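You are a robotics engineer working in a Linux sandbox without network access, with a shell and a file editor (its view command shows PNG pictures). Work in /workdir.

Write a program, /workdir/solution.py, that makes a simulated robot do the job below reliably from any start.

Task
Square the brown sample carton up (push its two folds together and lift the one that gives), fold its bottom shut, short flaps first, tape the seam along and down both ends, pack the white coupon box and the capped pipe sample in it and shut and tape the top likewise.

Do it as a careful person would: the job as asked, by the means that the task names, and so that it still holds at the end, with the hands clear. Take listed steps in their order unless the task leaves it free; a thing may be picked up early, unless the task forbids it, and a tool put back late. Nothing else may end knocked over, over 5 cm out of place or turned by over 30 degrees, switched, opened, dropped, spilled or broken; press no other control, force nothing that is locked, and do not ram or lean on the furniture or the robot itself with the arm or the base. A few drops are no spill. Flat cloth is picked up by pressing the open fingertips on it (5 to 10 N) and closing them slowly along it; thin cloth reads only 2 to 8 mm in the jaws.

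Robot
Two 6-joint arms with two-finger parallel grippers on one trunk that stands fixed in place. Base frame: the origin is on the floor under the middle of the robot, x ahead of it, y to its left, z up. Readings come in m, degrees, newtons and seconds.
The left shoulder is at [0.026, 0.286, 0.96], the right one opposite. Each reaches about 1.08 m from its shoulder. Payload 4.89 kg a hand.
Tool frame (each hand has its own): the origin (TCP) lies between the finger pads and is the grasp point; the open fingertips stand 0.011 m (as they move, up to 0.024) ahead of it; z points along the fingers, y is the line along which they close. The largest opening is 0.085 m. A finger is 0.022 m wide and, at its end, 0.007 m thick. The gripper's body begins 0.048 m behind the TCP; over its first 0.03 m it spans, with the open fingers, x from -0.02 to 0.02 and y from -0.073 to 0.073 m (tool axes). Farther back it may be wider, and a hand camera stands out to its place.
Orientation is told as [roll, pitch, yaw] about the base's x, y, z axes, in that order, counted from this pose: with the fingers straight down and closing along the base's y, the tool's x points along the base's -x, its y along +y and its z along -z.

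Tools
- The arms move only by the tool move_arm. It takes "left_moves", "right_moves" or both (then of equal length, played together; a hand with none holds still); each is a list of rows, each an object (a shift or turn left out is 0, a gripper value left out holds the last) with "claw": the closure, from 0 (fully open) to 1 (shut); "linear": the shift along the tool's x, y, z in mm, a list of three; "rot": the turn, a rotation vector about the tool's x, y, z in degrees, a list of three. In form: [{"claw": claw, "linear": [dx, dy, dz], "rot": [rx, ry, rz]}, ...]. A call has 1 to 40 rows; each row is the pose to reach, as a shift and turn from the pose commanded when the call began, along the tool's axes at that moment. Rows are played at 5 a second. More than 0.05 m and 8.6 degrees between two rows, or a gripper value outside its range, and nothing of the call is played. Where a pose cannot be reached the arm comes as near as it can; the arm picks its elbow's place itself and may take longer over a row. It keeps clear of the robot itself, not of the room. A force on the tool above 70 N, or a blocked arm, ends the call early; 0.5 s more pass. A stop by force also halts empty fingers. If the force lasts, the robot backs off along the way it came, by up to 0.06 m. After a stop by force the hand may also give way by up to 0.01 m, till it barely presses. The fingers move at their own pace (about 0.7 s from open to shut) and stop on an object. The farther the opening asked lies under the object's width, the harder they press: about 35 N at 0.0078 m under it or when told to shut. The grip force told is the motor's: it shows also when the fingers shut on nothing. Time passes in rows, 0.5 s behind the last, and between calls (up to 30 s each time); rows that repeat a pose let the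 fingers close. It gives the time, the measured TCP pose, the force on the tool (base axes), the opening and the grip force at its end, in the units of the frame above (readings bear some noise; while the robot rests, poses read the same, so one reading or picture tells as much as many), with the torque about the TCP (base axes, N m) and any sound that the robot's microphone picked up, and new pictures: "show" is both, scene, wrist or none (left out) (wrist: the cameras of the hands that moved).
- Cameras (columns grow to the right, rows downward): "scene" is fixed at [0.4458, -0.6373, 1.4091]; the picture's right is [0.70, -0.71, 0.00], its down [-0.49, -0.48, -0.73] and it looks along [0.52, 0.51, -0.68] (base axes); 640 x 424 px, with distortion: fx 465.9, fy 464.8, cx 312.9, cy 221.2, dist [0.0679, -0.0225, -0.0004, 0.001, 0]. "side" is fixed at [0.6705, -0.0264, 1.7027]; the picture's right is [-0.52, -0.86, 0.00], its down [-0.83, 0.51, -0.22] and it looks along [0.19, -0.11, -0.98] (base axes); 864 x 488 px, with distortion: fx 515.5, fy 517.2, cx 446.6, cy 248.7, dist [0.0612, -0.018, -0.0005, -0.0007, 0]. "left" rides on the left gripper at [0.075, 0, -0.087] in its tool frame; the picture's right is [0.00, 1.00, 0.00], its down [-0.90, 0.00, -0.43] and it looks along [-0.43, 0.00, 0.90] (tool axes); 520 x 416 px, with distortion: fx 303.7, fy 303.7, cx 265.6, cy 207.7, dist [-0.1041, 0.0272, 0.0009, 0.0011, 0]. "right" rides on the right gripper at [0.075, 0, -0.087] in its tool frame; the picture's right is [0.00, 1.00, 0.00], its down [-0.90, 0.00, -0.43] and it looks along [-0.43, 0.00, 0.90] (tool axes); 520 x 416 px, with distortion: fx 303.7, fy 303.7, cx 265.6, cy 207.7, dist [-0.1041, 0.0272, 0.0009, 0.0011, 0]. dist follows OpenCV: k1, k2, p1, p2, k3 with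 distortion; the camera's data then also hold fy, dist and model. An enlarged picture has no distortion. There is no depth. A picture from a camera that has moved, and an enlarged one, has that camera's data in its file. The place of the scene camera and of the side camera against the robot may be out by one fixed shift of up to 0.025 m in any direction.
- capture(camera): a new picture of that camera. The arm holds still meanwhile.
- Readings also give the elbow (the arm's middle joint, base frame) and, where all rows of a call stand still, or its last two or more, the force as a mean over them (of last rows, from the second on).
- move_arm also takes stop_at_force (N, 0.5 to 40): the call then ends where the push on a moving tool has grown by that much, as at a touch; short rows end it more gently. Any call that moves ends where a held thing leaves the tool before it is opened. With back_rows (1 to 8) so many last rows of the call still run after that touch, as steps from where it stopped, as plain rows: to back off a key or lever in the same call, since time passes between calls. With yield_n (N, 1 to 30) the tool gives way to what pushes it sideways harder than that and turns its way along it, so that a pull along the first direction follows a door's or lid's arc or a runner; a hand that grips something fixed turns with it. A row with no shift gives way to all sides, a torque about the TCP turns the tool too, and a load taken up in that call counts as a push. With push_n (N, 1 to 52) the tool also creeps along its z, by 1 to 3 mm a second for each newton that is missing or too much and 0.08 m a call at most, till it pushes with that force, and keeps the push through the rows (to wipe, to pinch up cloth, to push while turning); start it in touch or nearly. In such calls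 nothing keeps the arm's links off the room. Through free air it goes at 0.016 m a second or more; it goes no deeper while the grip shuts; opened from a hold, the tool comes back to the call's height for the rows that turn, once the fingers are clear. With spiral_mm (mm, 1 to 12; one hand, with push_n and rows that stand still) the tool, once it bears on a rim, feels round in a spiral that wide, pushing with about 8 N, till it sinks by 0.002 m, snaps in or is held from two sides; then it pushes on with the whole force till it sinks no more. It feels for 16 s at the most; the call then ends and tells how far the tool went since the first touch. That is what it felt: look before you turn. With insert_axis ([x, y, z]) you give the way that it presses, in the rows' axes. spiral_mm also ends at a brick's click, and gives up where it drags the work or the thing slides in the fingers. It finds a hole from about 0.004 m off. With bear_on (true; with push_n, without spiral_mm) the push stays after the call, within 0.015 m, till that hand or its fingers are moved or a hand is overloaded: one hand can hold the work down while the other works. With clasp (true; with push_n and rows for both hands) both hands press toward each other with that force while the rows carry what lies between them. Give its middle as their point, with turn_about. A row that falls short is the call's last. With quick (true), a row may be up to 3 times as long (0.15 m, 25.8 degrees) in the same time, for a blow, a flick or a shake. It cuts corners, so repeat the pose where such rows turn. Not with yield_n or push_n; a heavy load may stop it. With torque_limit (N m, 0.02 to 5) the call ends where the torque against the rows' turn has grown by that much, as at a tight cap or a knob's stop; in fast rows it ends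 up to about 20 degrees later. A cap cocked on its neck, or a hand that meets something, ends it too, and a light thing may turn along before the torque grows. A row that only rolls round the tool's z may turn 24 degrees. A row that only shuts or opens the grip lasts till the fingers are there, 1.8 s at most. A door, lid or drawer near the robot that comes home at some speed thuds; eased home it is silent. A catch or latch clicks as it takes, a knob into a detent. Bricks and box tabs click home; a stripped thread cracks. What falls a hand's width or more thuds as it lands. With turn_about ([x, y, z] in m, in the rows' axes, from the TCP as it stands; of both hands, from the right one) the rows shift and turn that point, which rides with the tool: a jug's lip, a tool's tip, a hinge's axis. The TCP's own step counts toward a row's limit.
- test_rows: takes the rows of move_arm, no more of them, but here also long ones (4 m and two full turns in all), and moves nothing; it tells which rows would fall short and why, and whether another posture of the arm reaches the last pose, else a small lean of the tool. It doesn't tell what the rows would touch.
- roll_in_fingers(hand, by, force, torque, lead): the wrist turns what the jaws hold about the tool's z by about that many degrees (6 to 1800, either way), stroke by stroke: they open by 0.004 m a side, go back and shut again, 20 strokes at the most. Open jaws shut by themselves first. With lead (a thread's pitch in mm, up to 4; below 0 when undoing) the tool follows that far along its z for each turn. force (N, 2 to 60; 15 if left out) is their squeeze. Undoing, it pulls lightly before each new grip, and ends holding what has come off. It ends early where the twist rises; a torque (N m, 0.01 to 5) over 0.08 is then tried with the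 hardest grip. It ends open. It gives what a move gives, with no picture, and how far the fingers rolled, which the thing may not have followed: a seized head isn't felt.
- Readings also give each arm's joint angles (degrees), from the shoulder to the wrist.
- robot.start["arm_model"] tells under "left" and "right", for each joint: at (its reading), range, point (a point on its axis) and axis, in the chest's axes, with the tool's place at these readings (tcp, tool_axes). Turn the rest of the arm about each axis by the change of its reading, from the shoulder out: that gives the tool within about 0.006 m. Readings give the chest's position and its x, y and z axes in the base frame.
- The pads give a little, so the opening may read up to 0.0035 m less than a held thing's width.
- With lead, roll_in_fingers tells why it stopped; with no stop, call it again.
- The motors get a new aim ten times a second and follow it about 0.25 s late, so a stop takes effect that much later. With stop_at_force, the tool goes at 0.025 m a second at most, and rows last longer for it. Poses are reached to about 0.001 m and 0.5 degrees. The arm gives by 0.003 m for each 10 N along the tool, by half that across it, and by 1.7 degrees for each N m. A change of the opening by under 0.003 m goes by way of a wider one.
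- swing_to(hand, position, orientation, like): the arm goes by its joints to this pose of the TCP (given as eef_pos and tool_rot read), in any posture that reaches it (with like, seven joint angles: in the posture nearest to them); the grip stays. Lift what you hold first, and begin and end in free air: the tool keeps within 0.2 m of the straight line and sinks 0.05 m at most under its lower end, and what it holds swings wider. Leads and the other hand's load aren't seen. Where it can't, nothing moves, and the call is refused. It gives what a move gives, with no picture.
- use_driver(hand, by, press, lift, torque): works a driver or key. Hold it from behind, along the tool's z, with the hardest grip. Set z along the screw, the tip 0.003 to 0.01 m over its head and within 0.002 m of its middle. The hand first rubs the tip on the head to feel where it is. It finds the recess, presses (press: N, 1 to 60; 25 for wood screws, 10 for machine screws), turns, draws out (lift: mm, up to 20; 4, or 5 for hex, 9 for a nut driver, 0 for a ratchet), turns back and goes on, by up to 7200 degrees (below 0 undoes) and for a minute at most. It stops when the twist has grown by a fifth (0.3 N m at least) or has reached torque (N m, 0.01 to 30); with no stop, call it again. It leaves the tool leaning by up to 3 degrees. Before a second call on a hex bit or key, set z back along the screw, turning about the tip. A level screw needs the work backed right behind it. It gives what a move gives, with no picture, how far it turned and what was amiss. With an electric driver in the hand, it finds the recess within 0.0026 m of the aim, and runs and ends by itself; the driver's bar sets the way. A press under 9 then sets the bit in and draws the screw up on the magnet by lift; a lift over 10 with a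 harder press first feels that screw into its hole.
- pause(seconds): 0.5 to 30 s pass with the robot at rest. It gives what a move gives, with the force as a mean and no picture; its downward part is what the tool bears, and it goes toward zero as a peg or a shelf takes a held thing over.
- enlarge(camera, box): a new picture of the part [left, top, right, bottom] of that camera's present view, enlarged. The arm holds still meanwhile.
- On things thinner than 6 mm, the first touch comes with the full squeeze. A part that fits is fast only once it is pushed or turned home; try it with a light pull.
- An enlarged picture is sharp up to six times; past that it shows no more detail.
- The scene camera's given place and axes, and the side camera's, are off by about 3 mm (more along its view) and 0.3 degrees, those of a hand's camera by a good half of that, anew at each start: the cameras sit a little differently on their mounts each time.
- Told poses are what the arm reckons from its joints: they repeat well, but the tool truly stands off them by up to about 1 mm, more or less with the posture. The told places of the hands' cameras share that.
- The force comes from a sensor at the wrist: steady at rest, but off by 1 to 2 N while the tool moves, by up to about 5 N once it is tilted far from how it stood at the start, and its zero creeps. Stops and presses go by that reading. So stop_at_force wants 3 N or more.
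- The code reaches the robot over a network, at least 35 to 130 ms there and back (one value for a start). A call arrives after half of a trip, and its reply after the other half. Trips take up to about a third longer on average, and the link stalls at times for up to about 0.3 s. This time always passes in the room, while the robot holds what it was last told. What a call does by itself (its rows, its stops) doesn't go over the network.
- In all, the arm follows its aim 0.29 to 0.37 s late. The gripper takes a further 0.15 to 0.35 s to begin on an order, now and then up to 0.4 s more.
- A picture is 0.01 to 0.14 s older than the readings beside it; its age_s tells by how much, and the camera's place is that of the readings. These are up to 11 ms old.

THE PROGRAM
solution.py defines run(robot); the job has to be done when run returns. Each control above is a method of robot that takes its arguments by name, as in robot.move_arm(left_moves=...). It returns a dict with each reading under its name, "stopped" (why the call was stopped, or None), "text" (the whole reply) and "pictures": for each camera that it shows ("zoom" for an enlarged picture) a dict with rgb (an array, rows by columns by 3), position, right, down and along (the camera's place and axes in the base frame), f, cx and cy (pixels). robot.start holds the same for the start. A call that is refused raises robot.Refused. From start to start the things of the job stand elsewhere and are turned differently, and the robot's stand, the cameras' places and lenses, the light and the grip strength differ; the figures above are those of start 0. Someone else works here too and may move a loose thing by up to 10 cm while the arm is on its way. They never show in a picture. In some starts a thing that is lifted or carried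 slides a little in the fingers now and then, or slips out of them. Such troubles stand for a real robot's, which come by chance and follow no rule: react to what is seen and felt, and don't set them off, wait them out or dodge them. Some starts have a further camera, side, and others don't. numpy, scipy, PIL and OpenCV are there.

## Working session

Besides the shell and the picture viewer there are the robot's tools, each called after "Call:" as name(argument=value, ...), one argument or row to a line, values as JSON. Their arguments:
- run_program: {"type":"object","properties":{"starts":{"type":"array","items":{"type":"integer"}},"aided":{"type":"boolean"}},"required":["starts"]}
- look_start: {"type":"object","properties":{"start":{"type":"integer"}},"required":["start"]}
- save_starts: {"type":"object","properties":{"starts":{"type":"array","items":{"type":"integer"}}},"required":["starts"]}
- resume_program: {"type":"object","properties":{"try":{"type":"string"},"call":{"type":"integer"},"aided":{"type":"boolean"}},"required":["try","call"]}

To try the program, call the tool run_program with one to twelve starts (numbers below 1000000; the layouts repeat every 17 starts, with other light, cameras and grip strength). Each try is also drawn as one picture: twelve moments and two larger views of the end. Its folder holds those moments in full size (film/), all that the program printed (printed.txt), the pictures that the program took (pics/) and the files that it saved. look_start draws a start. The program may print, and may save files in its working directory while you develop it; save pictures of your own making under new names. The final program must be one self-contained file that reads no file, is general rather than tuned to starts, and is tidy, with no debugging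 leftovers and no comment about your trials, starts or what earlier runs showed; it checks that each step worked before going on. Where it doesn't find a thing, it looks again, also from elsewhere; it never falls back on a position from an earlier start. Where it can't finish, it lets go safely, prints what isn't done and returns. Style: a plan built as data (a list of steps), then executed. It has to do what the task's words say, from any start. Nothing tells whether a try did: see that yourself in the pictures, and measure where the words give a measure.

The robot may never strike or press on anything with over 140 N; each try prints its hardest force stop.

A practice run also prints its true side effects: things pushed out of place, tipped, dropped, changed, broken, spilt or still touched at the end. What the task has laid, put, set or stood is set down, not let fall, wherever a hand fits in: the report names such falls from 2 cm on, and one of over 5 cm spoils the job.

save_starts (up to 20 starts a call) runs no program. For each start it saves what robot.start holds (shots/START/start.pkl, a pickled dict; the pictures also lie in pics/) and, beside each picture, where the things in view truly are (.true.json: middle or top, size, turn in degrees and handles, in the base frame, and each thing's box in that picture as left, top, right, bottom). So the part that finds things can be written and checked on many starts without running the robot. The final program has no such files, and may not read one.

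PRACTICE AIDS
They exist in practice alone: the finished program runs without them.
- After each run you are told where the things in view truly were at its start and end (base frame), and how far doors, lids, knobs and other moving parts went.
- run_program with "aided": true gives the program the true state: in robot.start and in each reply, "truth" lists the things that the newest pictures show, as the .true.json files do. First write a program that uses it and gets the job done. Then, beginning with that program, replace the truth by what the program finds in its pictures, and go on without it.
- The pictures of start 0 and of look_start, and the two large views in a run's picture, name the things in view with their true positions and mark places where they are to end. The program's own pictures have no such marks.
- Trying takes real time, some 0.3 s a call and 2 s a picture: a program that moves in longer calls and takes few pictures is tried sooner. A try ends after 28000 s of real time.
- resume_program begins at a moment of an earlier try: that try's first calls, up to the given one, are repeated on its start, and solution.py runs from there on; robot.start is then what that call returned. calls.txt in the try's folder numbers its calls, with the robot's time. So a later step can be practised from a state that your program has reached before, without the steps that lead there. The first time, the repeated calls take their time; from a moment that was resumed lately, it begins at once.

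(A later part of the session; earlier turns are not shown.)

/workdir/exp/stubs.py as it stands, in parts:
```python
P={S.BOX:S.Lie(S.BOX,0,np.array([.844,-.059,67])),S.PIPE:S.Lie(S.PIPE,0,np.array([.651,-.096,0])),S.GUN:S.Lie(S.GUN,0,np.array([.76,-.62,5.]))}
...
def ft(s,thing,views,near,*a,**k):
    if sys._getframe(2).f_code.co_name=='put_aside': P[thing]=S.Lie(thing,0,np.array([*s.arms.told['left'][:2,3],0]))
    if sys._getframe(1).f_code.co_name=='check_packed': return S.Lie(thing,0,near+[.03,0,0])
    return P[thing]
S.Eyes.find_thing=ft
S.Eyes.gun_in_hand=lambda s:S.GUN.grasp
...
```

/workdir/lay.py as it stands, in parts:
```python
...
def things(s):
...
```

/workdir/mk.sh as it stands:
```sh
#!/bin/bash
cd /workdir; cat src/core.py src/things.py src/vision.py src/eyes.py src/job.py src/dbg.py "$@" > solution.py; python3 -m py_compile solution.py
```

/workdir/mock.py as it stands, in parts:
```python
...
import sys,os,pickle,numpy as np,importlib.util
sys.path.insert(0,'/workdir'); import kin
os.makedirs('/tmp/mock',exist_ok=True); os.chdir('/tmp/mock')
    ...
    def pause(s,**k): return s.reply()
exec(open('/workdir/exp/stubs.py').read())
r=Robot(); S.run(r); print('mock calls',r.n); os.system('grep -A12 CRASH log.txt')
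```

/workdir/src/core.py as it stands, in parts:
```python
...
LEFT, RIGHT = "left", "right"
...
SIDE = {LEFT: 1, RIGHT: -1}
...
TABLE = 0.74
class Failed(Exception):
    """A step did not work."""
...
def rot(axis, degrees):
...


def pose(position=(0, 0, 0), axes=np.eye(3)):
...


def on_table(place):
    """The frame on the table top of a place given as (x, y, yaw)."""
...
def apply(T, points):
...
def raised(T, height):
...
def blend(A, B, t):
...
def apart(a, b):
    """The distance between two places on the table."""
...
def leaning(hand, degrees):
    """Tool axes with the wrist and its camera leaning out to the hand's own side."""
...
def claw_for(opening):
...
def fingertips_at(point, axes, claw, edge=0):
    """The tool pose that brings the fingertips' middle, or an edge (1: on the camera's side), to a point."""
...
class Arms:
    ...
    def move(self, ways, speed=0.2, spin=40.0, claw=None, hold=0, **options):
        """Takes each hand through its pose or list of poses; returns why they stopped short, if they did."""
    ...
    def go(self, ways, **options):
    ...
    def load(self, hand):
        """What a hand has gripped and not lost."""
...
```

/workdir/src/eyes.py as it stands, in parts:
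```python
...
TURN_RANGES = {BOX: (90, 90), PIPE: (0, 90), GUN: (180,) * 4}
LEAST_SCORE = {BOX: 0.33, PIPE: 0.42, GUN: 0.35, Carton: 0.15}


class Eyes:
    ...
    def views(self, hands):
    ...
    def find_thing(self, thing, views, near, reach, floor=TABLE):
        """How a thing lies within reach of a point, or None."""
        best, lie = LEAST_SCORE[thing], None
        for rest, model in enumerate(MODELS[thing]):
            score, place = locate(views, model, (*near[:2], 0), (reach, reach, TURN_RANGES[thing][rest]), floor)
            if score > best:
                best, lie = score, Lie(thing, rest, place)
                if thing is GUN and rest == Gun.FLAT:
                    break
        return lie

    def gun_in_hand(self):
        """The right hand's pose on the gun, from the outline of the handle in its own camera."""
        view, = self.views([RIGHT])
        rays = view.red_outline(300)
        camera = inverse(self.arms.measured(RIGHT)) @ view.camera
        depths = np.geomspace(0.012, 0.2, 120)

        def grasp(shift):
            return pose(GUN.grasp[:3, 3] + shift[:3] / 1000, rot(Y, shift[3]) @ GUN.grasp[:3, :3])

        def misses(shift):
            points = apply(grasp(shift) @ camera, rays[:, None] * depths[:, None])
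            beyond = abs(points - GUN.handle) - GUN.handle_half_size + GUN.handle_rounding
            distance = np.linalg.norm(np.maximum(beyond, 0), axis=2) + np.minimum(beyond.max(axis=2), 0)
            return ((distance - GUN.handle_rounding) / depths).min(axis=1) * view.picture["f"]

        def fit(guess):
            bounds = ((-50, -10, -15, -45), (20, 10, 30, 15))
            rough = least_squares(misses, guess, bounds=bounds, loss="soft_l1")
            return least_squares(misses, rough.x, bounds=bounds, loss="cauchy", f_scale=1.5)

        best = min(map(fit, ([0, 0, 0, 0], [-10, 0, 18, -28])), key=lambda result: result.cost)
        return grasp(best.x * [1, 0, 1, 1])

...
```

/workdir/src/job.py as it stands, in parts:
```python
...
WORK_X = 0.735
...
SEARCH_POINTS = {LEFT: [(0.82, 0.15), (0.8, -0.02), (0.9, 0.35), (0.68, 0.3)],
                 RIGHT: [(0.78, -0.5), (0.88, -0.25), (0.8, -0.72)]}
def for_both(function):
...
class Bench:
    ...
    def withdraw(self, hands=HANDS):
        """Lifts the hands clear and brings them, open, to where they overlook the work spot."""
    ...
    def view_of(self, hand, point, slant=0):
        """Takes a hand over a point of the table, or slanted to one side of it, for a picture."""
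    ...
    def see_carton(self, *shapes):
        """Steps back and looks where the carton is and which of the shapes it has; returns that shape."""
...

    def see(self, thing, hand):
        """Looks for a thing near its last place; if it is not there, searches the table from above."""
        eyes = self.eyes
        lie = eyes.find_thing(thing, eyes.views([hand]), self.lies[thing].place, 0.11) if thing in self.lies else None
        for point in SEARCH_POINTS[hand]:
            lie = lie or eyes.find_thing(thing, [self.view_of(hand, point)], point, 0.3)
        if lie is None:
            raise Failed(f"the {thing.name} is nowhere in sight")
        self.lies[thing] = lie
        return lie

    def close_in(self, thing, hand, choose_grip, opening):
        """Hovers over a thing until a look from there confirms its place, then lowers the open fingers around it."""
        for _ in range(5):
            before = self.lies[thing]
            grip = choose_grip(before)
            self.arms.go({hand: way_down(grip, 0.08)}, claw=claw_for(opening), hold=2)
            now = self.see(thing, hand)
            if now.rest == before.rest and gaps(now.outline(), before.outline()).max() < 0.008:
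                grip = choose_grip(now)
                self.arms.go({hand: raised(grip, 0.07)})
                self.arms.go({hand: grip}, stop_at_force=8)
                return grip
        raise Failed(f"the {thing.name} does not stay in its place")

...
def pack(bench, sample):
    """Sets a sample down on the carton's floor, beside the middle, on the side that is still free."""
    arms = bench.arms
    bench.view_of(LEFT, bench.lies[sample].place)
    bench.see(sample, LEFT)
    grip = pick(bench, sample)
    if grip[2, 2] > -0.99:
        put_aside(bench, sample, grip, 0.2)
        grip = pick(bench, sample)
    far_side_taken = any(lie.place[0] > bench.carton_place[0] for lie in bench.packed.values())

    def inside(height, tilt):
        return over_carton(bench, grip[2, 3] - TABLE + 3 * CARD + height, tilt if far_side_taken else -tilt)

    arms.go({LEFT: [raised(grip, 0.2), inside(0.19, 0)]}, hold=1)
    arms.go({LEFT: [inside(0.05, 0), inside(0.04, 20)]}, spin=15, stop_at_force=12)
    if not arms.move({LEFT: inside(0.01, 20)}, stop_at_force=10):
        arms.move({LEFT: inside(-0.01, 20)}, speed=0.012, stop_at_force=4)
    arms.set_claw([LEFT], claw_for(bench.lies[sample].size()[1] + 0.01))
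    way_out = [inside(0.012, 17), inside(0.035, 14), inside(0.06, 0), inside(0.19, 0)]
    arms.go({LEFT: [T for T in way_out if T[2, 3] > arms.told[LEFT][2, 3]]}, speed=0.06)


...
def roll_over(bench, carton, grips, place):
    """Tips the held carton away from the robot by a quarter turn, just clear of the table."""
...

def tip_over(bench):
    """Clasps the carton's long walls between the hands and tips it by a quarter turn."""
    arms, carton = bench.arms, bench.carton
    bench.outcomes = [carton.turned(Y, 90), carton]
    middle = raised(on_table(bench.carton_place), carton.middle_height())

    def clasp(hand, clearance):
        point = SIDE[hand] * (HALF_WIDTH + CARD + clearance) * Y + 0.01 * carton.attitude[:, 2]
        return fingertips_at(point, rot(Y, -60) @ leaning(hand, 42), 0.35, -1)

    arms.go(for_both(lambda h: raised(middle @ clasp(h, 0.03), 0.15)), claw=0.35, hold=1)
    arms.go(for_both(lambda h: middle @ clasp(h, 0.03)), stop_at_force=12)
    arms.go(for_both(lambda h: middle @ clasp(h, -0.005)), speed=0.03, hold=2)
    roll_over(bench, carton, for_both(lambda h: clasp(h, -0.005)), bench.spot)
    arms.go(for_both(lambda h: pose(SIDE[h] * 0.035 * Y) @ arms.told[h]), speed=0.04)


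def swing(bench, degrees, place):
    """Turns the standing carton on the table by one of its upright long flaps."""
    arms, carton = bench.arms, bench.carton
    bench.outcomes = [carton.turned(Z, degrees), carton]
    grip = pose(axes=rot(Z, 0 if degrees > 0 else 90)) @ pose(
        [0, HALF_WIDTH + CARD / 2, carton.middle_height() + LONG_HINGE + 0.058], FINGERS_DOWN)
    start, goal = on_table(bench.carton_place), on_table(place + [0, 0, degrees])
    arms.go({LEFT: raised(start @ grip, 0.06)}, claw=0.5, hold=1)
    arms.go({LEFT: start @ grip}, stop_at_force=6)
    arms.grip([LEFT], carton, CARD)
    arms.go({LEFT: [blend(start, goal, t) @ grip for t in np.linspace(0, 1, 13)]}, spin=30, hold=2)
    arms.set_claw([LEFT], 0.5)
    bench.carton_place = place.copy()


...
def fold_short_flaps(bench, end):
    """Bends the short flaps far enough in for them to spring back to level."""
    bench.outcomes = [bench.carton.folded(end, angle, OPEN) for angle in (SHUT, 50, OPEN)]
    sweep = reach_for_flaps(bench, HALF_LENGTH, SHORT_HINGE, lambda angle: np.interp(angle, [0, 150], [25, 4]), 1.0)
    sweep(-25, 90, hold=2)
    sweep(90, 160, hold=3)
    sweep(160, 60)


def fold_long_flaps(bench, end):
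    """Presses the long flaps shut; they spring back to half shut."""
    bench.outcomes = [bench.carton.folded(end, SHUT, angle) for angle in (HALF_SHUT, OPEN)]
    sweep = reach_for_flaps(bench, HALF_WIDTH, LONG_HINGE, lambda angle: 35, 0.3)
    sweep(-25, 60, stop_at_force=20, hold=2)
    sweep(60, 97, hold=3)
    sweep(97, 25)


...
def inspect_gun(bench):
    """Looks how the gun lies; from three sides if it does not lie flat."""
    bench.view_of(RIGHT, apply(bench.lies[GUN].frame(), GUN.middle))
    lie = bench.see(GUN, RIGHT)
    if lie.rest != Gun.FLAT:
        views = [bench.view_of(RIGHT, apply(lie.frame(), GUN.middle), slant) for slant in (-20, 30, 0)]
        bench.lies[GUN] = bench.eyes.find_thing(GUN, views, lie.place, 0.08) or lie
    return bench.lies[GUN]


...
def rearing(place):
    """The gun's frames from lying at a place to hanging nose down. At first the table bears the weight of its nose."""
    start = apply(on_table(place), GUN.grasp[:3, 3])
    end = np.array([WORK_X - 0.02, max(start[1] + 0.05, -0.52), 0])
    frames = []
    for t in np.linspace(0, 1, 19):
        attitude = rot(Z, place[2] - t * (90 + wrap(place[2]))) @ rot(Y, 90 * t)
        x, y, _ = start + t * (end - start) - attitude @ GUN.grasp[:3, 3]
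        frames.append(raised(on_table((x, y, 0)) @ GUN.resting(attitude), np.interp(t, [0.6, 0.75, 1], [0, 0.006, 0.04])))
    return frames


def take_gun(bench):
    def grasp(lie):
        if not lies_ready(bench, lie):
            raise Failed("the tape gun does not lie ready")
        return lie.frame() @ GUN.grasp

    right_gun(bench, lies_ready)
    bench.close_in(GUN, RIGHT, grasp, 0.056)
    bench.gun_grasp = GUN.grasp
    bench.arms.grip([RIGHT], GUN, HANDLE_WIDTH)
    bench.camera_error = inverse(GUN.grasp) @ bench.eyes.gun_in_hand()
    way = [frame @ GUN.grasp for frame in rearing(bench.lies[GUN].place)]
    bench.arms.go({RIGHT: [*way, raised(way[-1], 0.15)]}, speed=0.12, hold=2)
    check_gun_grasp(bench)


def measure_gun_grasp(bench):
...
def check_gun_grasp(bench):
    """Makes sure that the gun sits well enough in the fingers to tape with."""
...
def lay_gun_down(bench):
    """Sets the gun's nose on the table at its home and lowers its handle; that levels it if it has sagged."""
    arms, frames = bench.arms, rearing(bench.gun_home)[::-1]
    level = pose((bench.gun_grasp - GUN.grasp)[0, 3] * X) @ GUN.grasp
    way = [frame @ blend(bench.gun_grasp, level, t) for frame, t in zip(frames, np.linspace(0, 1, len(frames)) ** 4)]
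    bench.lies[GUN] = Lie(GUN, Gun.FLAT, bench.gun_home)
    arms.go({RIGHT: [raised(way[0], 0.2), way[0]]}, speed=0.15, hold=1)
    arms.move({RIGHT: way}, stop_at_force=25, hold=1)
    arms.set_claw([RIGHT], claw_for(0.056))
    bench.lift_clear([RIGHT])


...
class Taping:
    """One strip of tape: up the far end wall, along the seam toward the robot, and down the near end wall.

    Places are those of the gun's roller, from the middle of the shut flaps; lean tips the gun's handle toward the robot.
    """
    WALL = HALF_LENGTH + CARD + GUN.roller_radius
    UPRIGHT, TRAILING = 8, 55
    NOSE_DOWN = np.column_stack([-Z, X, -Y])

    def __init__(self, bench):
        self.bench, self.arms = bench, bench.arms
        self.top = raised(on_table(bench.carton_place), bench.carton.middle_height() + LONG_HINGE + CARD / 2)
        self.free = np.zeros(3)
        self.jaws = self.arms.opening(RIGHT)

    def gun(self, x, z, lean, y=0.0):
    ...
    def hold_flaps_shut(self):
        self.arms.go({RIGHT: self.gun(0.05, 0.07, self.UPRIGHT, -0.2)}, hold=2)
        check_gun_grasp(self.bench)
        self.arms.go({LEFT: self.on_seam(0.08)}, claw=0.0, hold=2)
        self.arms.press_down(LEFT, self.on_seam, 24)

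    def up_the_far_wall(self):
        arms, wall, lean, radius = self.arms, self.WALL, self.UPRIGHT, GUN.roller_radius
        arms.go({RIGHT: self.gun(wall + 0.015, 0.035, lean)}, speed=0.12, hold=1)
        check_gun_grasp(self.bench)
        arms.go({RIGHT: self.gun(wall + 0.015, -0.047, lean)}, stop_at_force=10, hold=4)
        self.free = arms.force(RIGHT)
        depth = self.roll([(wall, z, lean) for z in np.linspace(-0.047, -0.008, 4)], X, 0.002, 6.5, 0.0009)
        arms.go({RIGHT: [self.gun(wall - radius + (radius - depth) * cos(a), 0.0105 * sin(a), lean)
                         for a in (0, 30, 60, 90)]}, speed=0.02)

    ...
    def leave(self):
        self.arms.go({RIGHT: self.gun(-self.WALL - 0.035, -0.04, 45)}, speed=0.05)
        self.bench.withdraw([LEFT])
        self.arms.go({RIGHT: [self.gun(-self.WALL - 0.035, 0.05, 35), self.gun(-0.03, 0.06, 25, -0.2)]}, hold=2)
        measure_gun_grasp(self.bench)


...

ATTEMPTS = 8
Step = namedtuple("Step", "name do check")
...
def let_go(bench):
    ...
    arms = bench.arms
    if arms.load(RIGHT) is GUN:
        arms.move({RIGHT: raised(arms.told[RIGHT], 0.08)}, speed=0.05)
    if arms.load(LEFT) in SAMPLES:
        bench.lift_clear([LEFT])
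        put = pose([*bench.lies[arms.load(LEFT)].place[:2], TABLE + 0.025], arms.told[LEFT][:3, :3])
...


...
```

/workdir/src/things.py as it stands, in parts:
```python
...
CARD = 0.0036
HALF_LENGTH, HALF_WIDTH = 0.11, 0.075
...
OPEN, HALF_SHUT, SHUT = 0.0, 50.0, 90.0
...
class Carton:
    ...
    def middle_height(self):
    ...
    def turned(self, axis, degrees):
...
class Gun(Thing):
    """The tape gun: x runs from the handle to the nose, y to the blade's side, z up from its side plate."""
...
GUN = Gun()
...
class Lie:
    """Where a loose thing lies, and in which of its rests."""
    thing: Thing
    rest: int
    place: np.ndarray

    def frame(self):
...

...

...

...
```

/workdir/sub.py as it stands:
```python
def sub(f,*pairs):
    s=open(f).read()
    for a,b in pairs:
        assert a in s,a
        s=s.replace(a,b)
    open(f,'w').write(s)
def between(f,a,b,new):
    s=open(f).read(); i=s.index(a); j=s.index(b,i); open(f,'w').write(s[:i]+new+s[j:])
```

```bash
cd /workdir && cp -r src old/src_ctx5b && cat > /tmp/ed1.py <<'EOF'
import sys; sys.path.insert(0,'/workdir')
from sub import *
sub('src/things.py',('''    """Where a loose thing lies, and in which of its rests."""
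    thing: Thing
    rest: int
    place: np.ndarray
''','''    """Where a loose thing lies, in which of its rests, and how well the pictures bear that out."""
    thing: Thing
    rest: int
    place: np.ndarray
    score: float = 0.0
'''))
sub('src/eyes.py',('''Carton: 0.15}
''','''Carton: 0.15}
SURE_SCORE = 0.43
'''),('''                best, lie = score, Lie(thing, rest, place)
                if thing is GUN and rest == Gun.FLAT:
                    break
''','''                best, lie = score, Lie(thing, rest, place, score)
            if thing is GUN and rest == Gun.FLAT and score > SURE_SCORE:
                break
'''),('rot(Y, shift[3]) @ GUN.grasp','rot(Z, shift[4]) @ rot(Y, shift[3]) @ GUN.grasp'),
('((-50, -10, -15, -45), (20, 10, 30, 15))','((-50, -10, -15, -45, -8), (20, 10, 30, 15, 8))'),
('([0, 0, 0, 0], [-10, 0, 18, -28])','([0, 0, 0, 0, 0], [-10, 0, 18, -28, 0])'),('[1, 0, 1, 1])','[1, 0, 1, 1, 0])'))
J='src/job.py'
between(J,'    def see(self, thing, hand):','    def close_in','''    def see(self, thing, hand):
        """Looks for a thing near its last place; unless it shows clearly there, searches the table from above."""
        eyes, found = self.eyes, []
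        if thing in self.lies:
            found.append(eyes.find_thing(thing, eyes.views([hand]), self.lies[thing].place, 0.11))
        for point in SEARCH_POINTS[hand]:
            if not any(lie and lie.score > SURE_SCORE for lie in found):
                found.append(eyes.find_thing(thing, [self.view_of(hand, point)], point, 0.3))
        if not any(found):
            raise Failed(f"the {thing.name} is nowhere in sight")
        self.lies[thing] = max(filter(None, found), key=lambda lie: lie.score)
        return self.lies[thing]

''')
sub(J,('''                self.arms.go({hand: raised(grip, 0.07)})
''','''                self.arms.go({hand: raised(grip, 0.07)}, claw=claw_for(opening))
'''),
('''    bench.view_of(RIGHT, apply(bench.lies[GUN].frame(), GUN.middle))
    lie = bench.see(GUN, RIGHT)
    if lie.rest''','''    for _ in range(3):
        middle = apply(bench.lies[GUN].frame(), GUN.middle)
        bench.view_of(RIGHT, middle)
        lie = bench.see(GUN, RIGHT)
        if apart(apply(lie.frame(), GUN.middle), middle) < 0.06:
            break
    if lie.rest'''),
('''"""Looks how the gun lies; from three sides if it does not lie flat."""''','''"""Looks from straight above how the gun lies; from three sides if it does not lie flat."""'''),
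('np.array([WORK_X - 0.02, max(start[1]','np.array([WORK_X + 0.03, max(start[1]'),
('''    way = [frame @ GUN.grasp for frame in rearing(bench.lies[GUN].place)]
    bench.arms.go({RIGHT: [*way, raised(way[-1], 0.15)]}, speed=0.12, hold=2)
''','''    bench.arms.go({RIGHT: [frame @ GUN.grasp for frame in rearing(bench.lies[GUN].place)]}, speed=0.12, hold=2)
'''),
('''    arms.go({RIGHT: [raised(way[0], 0.2), way[0]]}, speed=0.15, hold=1)
''','''    arms.go({RIGHT: [raised(way[0], max(0, (arms.told[RIGHT] - way[0])[2, 3])), way[0]]}, speed=0.15, hold=1)
'''),
('''        self.arms.go({RIGHT: self.gun(0.05, 0.07, self.UPRIGHT, -0.2)}, hold=2)
        check_gun_grasp(self.bench)
''',''),
('''        arms.go({RIGHT: self.gun(wall + 0.015, 0.035, lean)}, speed=0.12, hold=1)
        check_gun_grasp(self.bench)
''','''        arms.go({RIGHT: self.gun(wall + 0.015, -0.047, lean, self.ASIDE)}, speed=0.12, hold=1)
        check_gun_grasp(self.bench)
'''),
('''    UPRIGHT, TRAILING = 8, 55
''','''    ASIDE = -HALF_WIDTH - 0.06
    UPRIGHT, TRAILING = 8, 55
'''),
('''        self.bench.withdraw([LEFT])
        self.arms.go({RIGHT: [self.gun(-self.WALL - 0.035, 0.05, 35), self.gun(-0.03, 0.06, 25, -0.2)]}, hold=2)
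        measure_gun_grasp(self.bench)
''','''        self.arms.go({RIGHT: [self.gun(-self.WALL - 0.035, -0.04, 45, self.ASIDE), self.gun(0, -0.04, 20, self.ASIDE - 0.02)]})
        self.bench.withdraw([LEFT])
        measure_gun_grasp(self.bench)
'''),
('ATTEMPTS = 8','ATTEMPTS = 12'),
('''    if arms.load(RIGHT) is GUN:
        arms.move({RIGHT: raised(arms.told[RIGHT], 0.08)}, speed=0.05)
''','''    gun_at_carton = arms.load(RIGHT) is GUN and arms.told[RIGHT][1, 3] > bench.carton_place[1] + Taping.ASIDE
    if gun_at_carton:
        arms.move({RIGHT: raised(arms.told[RIGHT], 0.08)}, speed=0.05)
'''),
('''    if arms.load(RIGHT) is GUN:
        arms.move({RIGHT: raised(arms.told[RIGHT], max(0, TABLE + 0.42 - arms.told[RIGHT][2, 3]))})
        lay_gun_down(bench)
''','''    if gun_at_carton:
        arms.move({RIGHT: pose([0, -0.17, 0.05]) @ arms.told[RIGHT]}, speed=0.1)
    if arms.load(RIGHT) is GUN:
        lay_gun_down(bench)
'''))
between(J,'def tip_over(bench):','def swing(','''def clasp(bench, pitch):
    """Clasps the carton between the hands; returns their poses about its middle."""
    arms, carton = bench.arms, bench.carton
    middle = raised(on_table(bench.carton_place), carton.middle_height())
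    half_width = abs(carton.attitude[1]) @ [HALF_LENGTH, HALF_WIDTH, 0] + CARD

    def at_wall(hand, clearance):
        point = SIDE[hand] * (half_width + clearance) * Y + 0.01 * carton.attitude[:, 2]
        return fingertips_at(point, rot(Y, -pitch) @ leaning(hand, 42), 0.35, -1)

    arms.go(for_both(lambda h: raised(middle @ at_wall(h, 0.03), 0.15)), claw=0.35, hold=1)
    arms.go(for_both(lambda h: middle @ at_wall(h, 0.03)), stop_at_force=12)
    arms.go(for_both(lambda h: middle @ at_wall(h, -0.005)), speed=0.03, hold=2)
    return for_both(lambda h: at_wall(h, -0.005))


def unclasp(bench):
    bench.arms.go(for_both(lambda h: pose(SIDE[h] * 0.035 * Y) @ bench.arms.told[h]), speed=0.04)


def tip_over(bench):
    bench.outcomes = [bench.carton.turned(Y, 90), bench.carton]
    roll_over(bench, bench.carton, clasp(bench, 60), bench.spot)
    unclasp(bench)


def bring_back(bench, place, slack):
    """Carries the carton to its place if it has been shoved farther than that from it."""
    if apart(bench.carton_place, place) > slack or abs(bench.carton_place[2]) > 12:
        start, goal = (raised(on_table(p), bench.carton.middle_height()) for p in (bench.carton_place, place))
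        way = [*(raised(blend(start, goal, t), 0.006) for t in np.linspace(0, 1, 7)), goal]
        grips = clasp(bench, 30)
        bench.arms.go(for_both(lambda h: [frame @ grips[h] for frame in way]), speed=0.06, spin=20, hold=2)
        bench.carton_place = place.copy()
        unclasp(bench)
        bench.see_carton()


''')
sub(J,('''    arms = bench.arms
    bench.view_of(LEFT, bench.lies[sample].place)
''','''    arms = bench.arms
    bring_back(bench, bench.spot, 0.025)
    bench.view_of(LEFT, bench.lies[sample].place)
'''),
('''for angle in (SHUT, 50, OPEN)]
''','''for angle in (SHUT, HALF_SHUT, OPEN)]
    bring_back(bench, bench.spot, 0.055)
'''),
('''for angle in (HALF_SHUT, OPEN)]
''','''for angle in (HALF_SHUT, OPEN)]
    bring_back(bench, bench.taping_spot, 0.025)
'''),
('''    take_gun(bench)
    strip''','''    bring_back(bench, bench.taping_spot, 0.025)
    take_gun(bench)
    strip'''))
EOF
python3 /tmp/ed1.py && ./mk.sh exp/debug.py && python3 mock.py; grep -h "look.* carton" runs/038_start1[0347]/log.txt | awk '{print $3,$4,$5,$6}' | paste -sd' ' | cut -c1-2500
```

```text
  reach left ['view_of', 'lift_clear', 'move'] [ 0.8408 -0.0632  1.04  ] 2.843
  reach left ['see', 'view_of', 'move'] [0.69 0.15 1.06] 0.415
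  reach right ['stand_up', 'go', 'move'] [ 0.5803 -0.2576  0.7921] 0.016
('DONE',)
mock calls 432
[ 0.729 -0.271 -12.2304] [ 0.728 -0.273 -12.5701] [ 0.735 -0.125 0.6795] [ 0.735 -0.112 1.0419] [ 0.706 -0.05 0.5543] [ 0.706 -0.052 -0.5543] [ 0.732 -0.047 -1.1085] [ 0.73 -0.043 0. [ 0.728 -0.041 -1.1085] [ 0.728 -0.041 -1.1085] [ 0.734 -0.05 0. [ 0.732 -0.052 0.5543] [ 0.73 -0.046 0. [ 0.731 -0.046 -0.5543] [ 0.73 -0.046 0.5543] [ 0.73 -0.046 -0.5543] [ 0.735 -0.051 0.5543] [ 0.735 -0.051 0.5543] [ 0.733 -0.051 0.5543] [ 0.733 -0.051 0.5543] [ 0.837 -0.129 28.8773] [ 0.837 -0.129 28.5376] [ 0.746 -0.129 2.0384] [ 0.746 -0.116 1.676] [ 0.707 -0.047 0. [ 0.707 -0.049 0. [ 0.738 -0.052 0. [ 0.735 -0.049 0. [ 0.734 -0.048 -0.5543] [ 0.734 -0.048 -0.5543] [ 0.735 -0.05 -0.5062] [ 0.734 -0.051 0. [ 0.735 -0.051 0. [ 0.735 -0.051 0. [ 0.738 -0.05 0. [ 0.737 -0.051 0. [ 0.738 -0.053 0.5543] [ 0.737 -0.053 0.5543] [ 0.735 -0.053 1.1085] [ 0.736 -0.053 1.1085] [ 0.823 -0.003 5.4357] [ 0.823 -0.004 5.4357] [ 0.745 -0.0109 0.6795] [0.743 0.0021 0.6795] [0.17, [ 0.706 0.0671 -0.5543] [ 0.706 0.0661 -0.5543] [0.735 0.0651 0. ] [0.734 0.0711 0. ] [ 0.734 0.0681 -1.6628] [ 0.732 0.0701 -1.1085] [ 0.733 0.0701 -1.1085] [0.734 0.0671 0. ] [0.733 0.0621 0.5543] [0.25, [0.734 0.0641 0. ] [ 0.734 0.0661 -0.5543] [ 0.732 0.0661 -1.1085] [ 0.731 0.0651 -0.5543] [0.737 0.0671 0.5543] [0.24, [0.737 0.0671 0.5543] [0.24, [0.736 0.0671 0.5543] [0.36, [0.735 0.0671 0. ] [ 0.821 -0.224 9.5125] [ 0.821 -0.225 9.1728] [ 0.742 -0.13 -0.3397] [ 0.74 -0.116 0.0227] [ 0.709 -0.05 -0.5543] [ 0.71 -0.049 -1.1085] [ 0.735 -0.05 -1.1085] [ 0.737 -0.058 -1.1085] [ 0.735 -0.057 -1.6628] [ 0.735 -0.056 -1.1085] [ 0.737 -0.052 -0.5062] [ 0.737 -0.051 0. [ 0.736 -0.052 0. [ 0.737 -0.051 0. [ 0.739 -0.053 0.5543] [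 0.738 -0.053 0.5543] [ 0.74 -0.05 0.5543] [ 0.739 -0.051 1.1085] [ 0.738 -0.051 0.5543] [ 0.738 -0.051 0.5543]
```

```bash
cd /workdir && python3 - <<'EOF'
from sub import *
sub('exp/stubs.py',("    return P[thing]\n","    return S.replace(P[thing],score=.6)\n"))
EOF
./mk.sh exp/debug.py && python3 mock.py
```

```text
  reach right ['stand_up', 'go', 'move'] [ 0.5803 -0.2576  0.7921] 0.016
('DONE',)
mock calls 288
```

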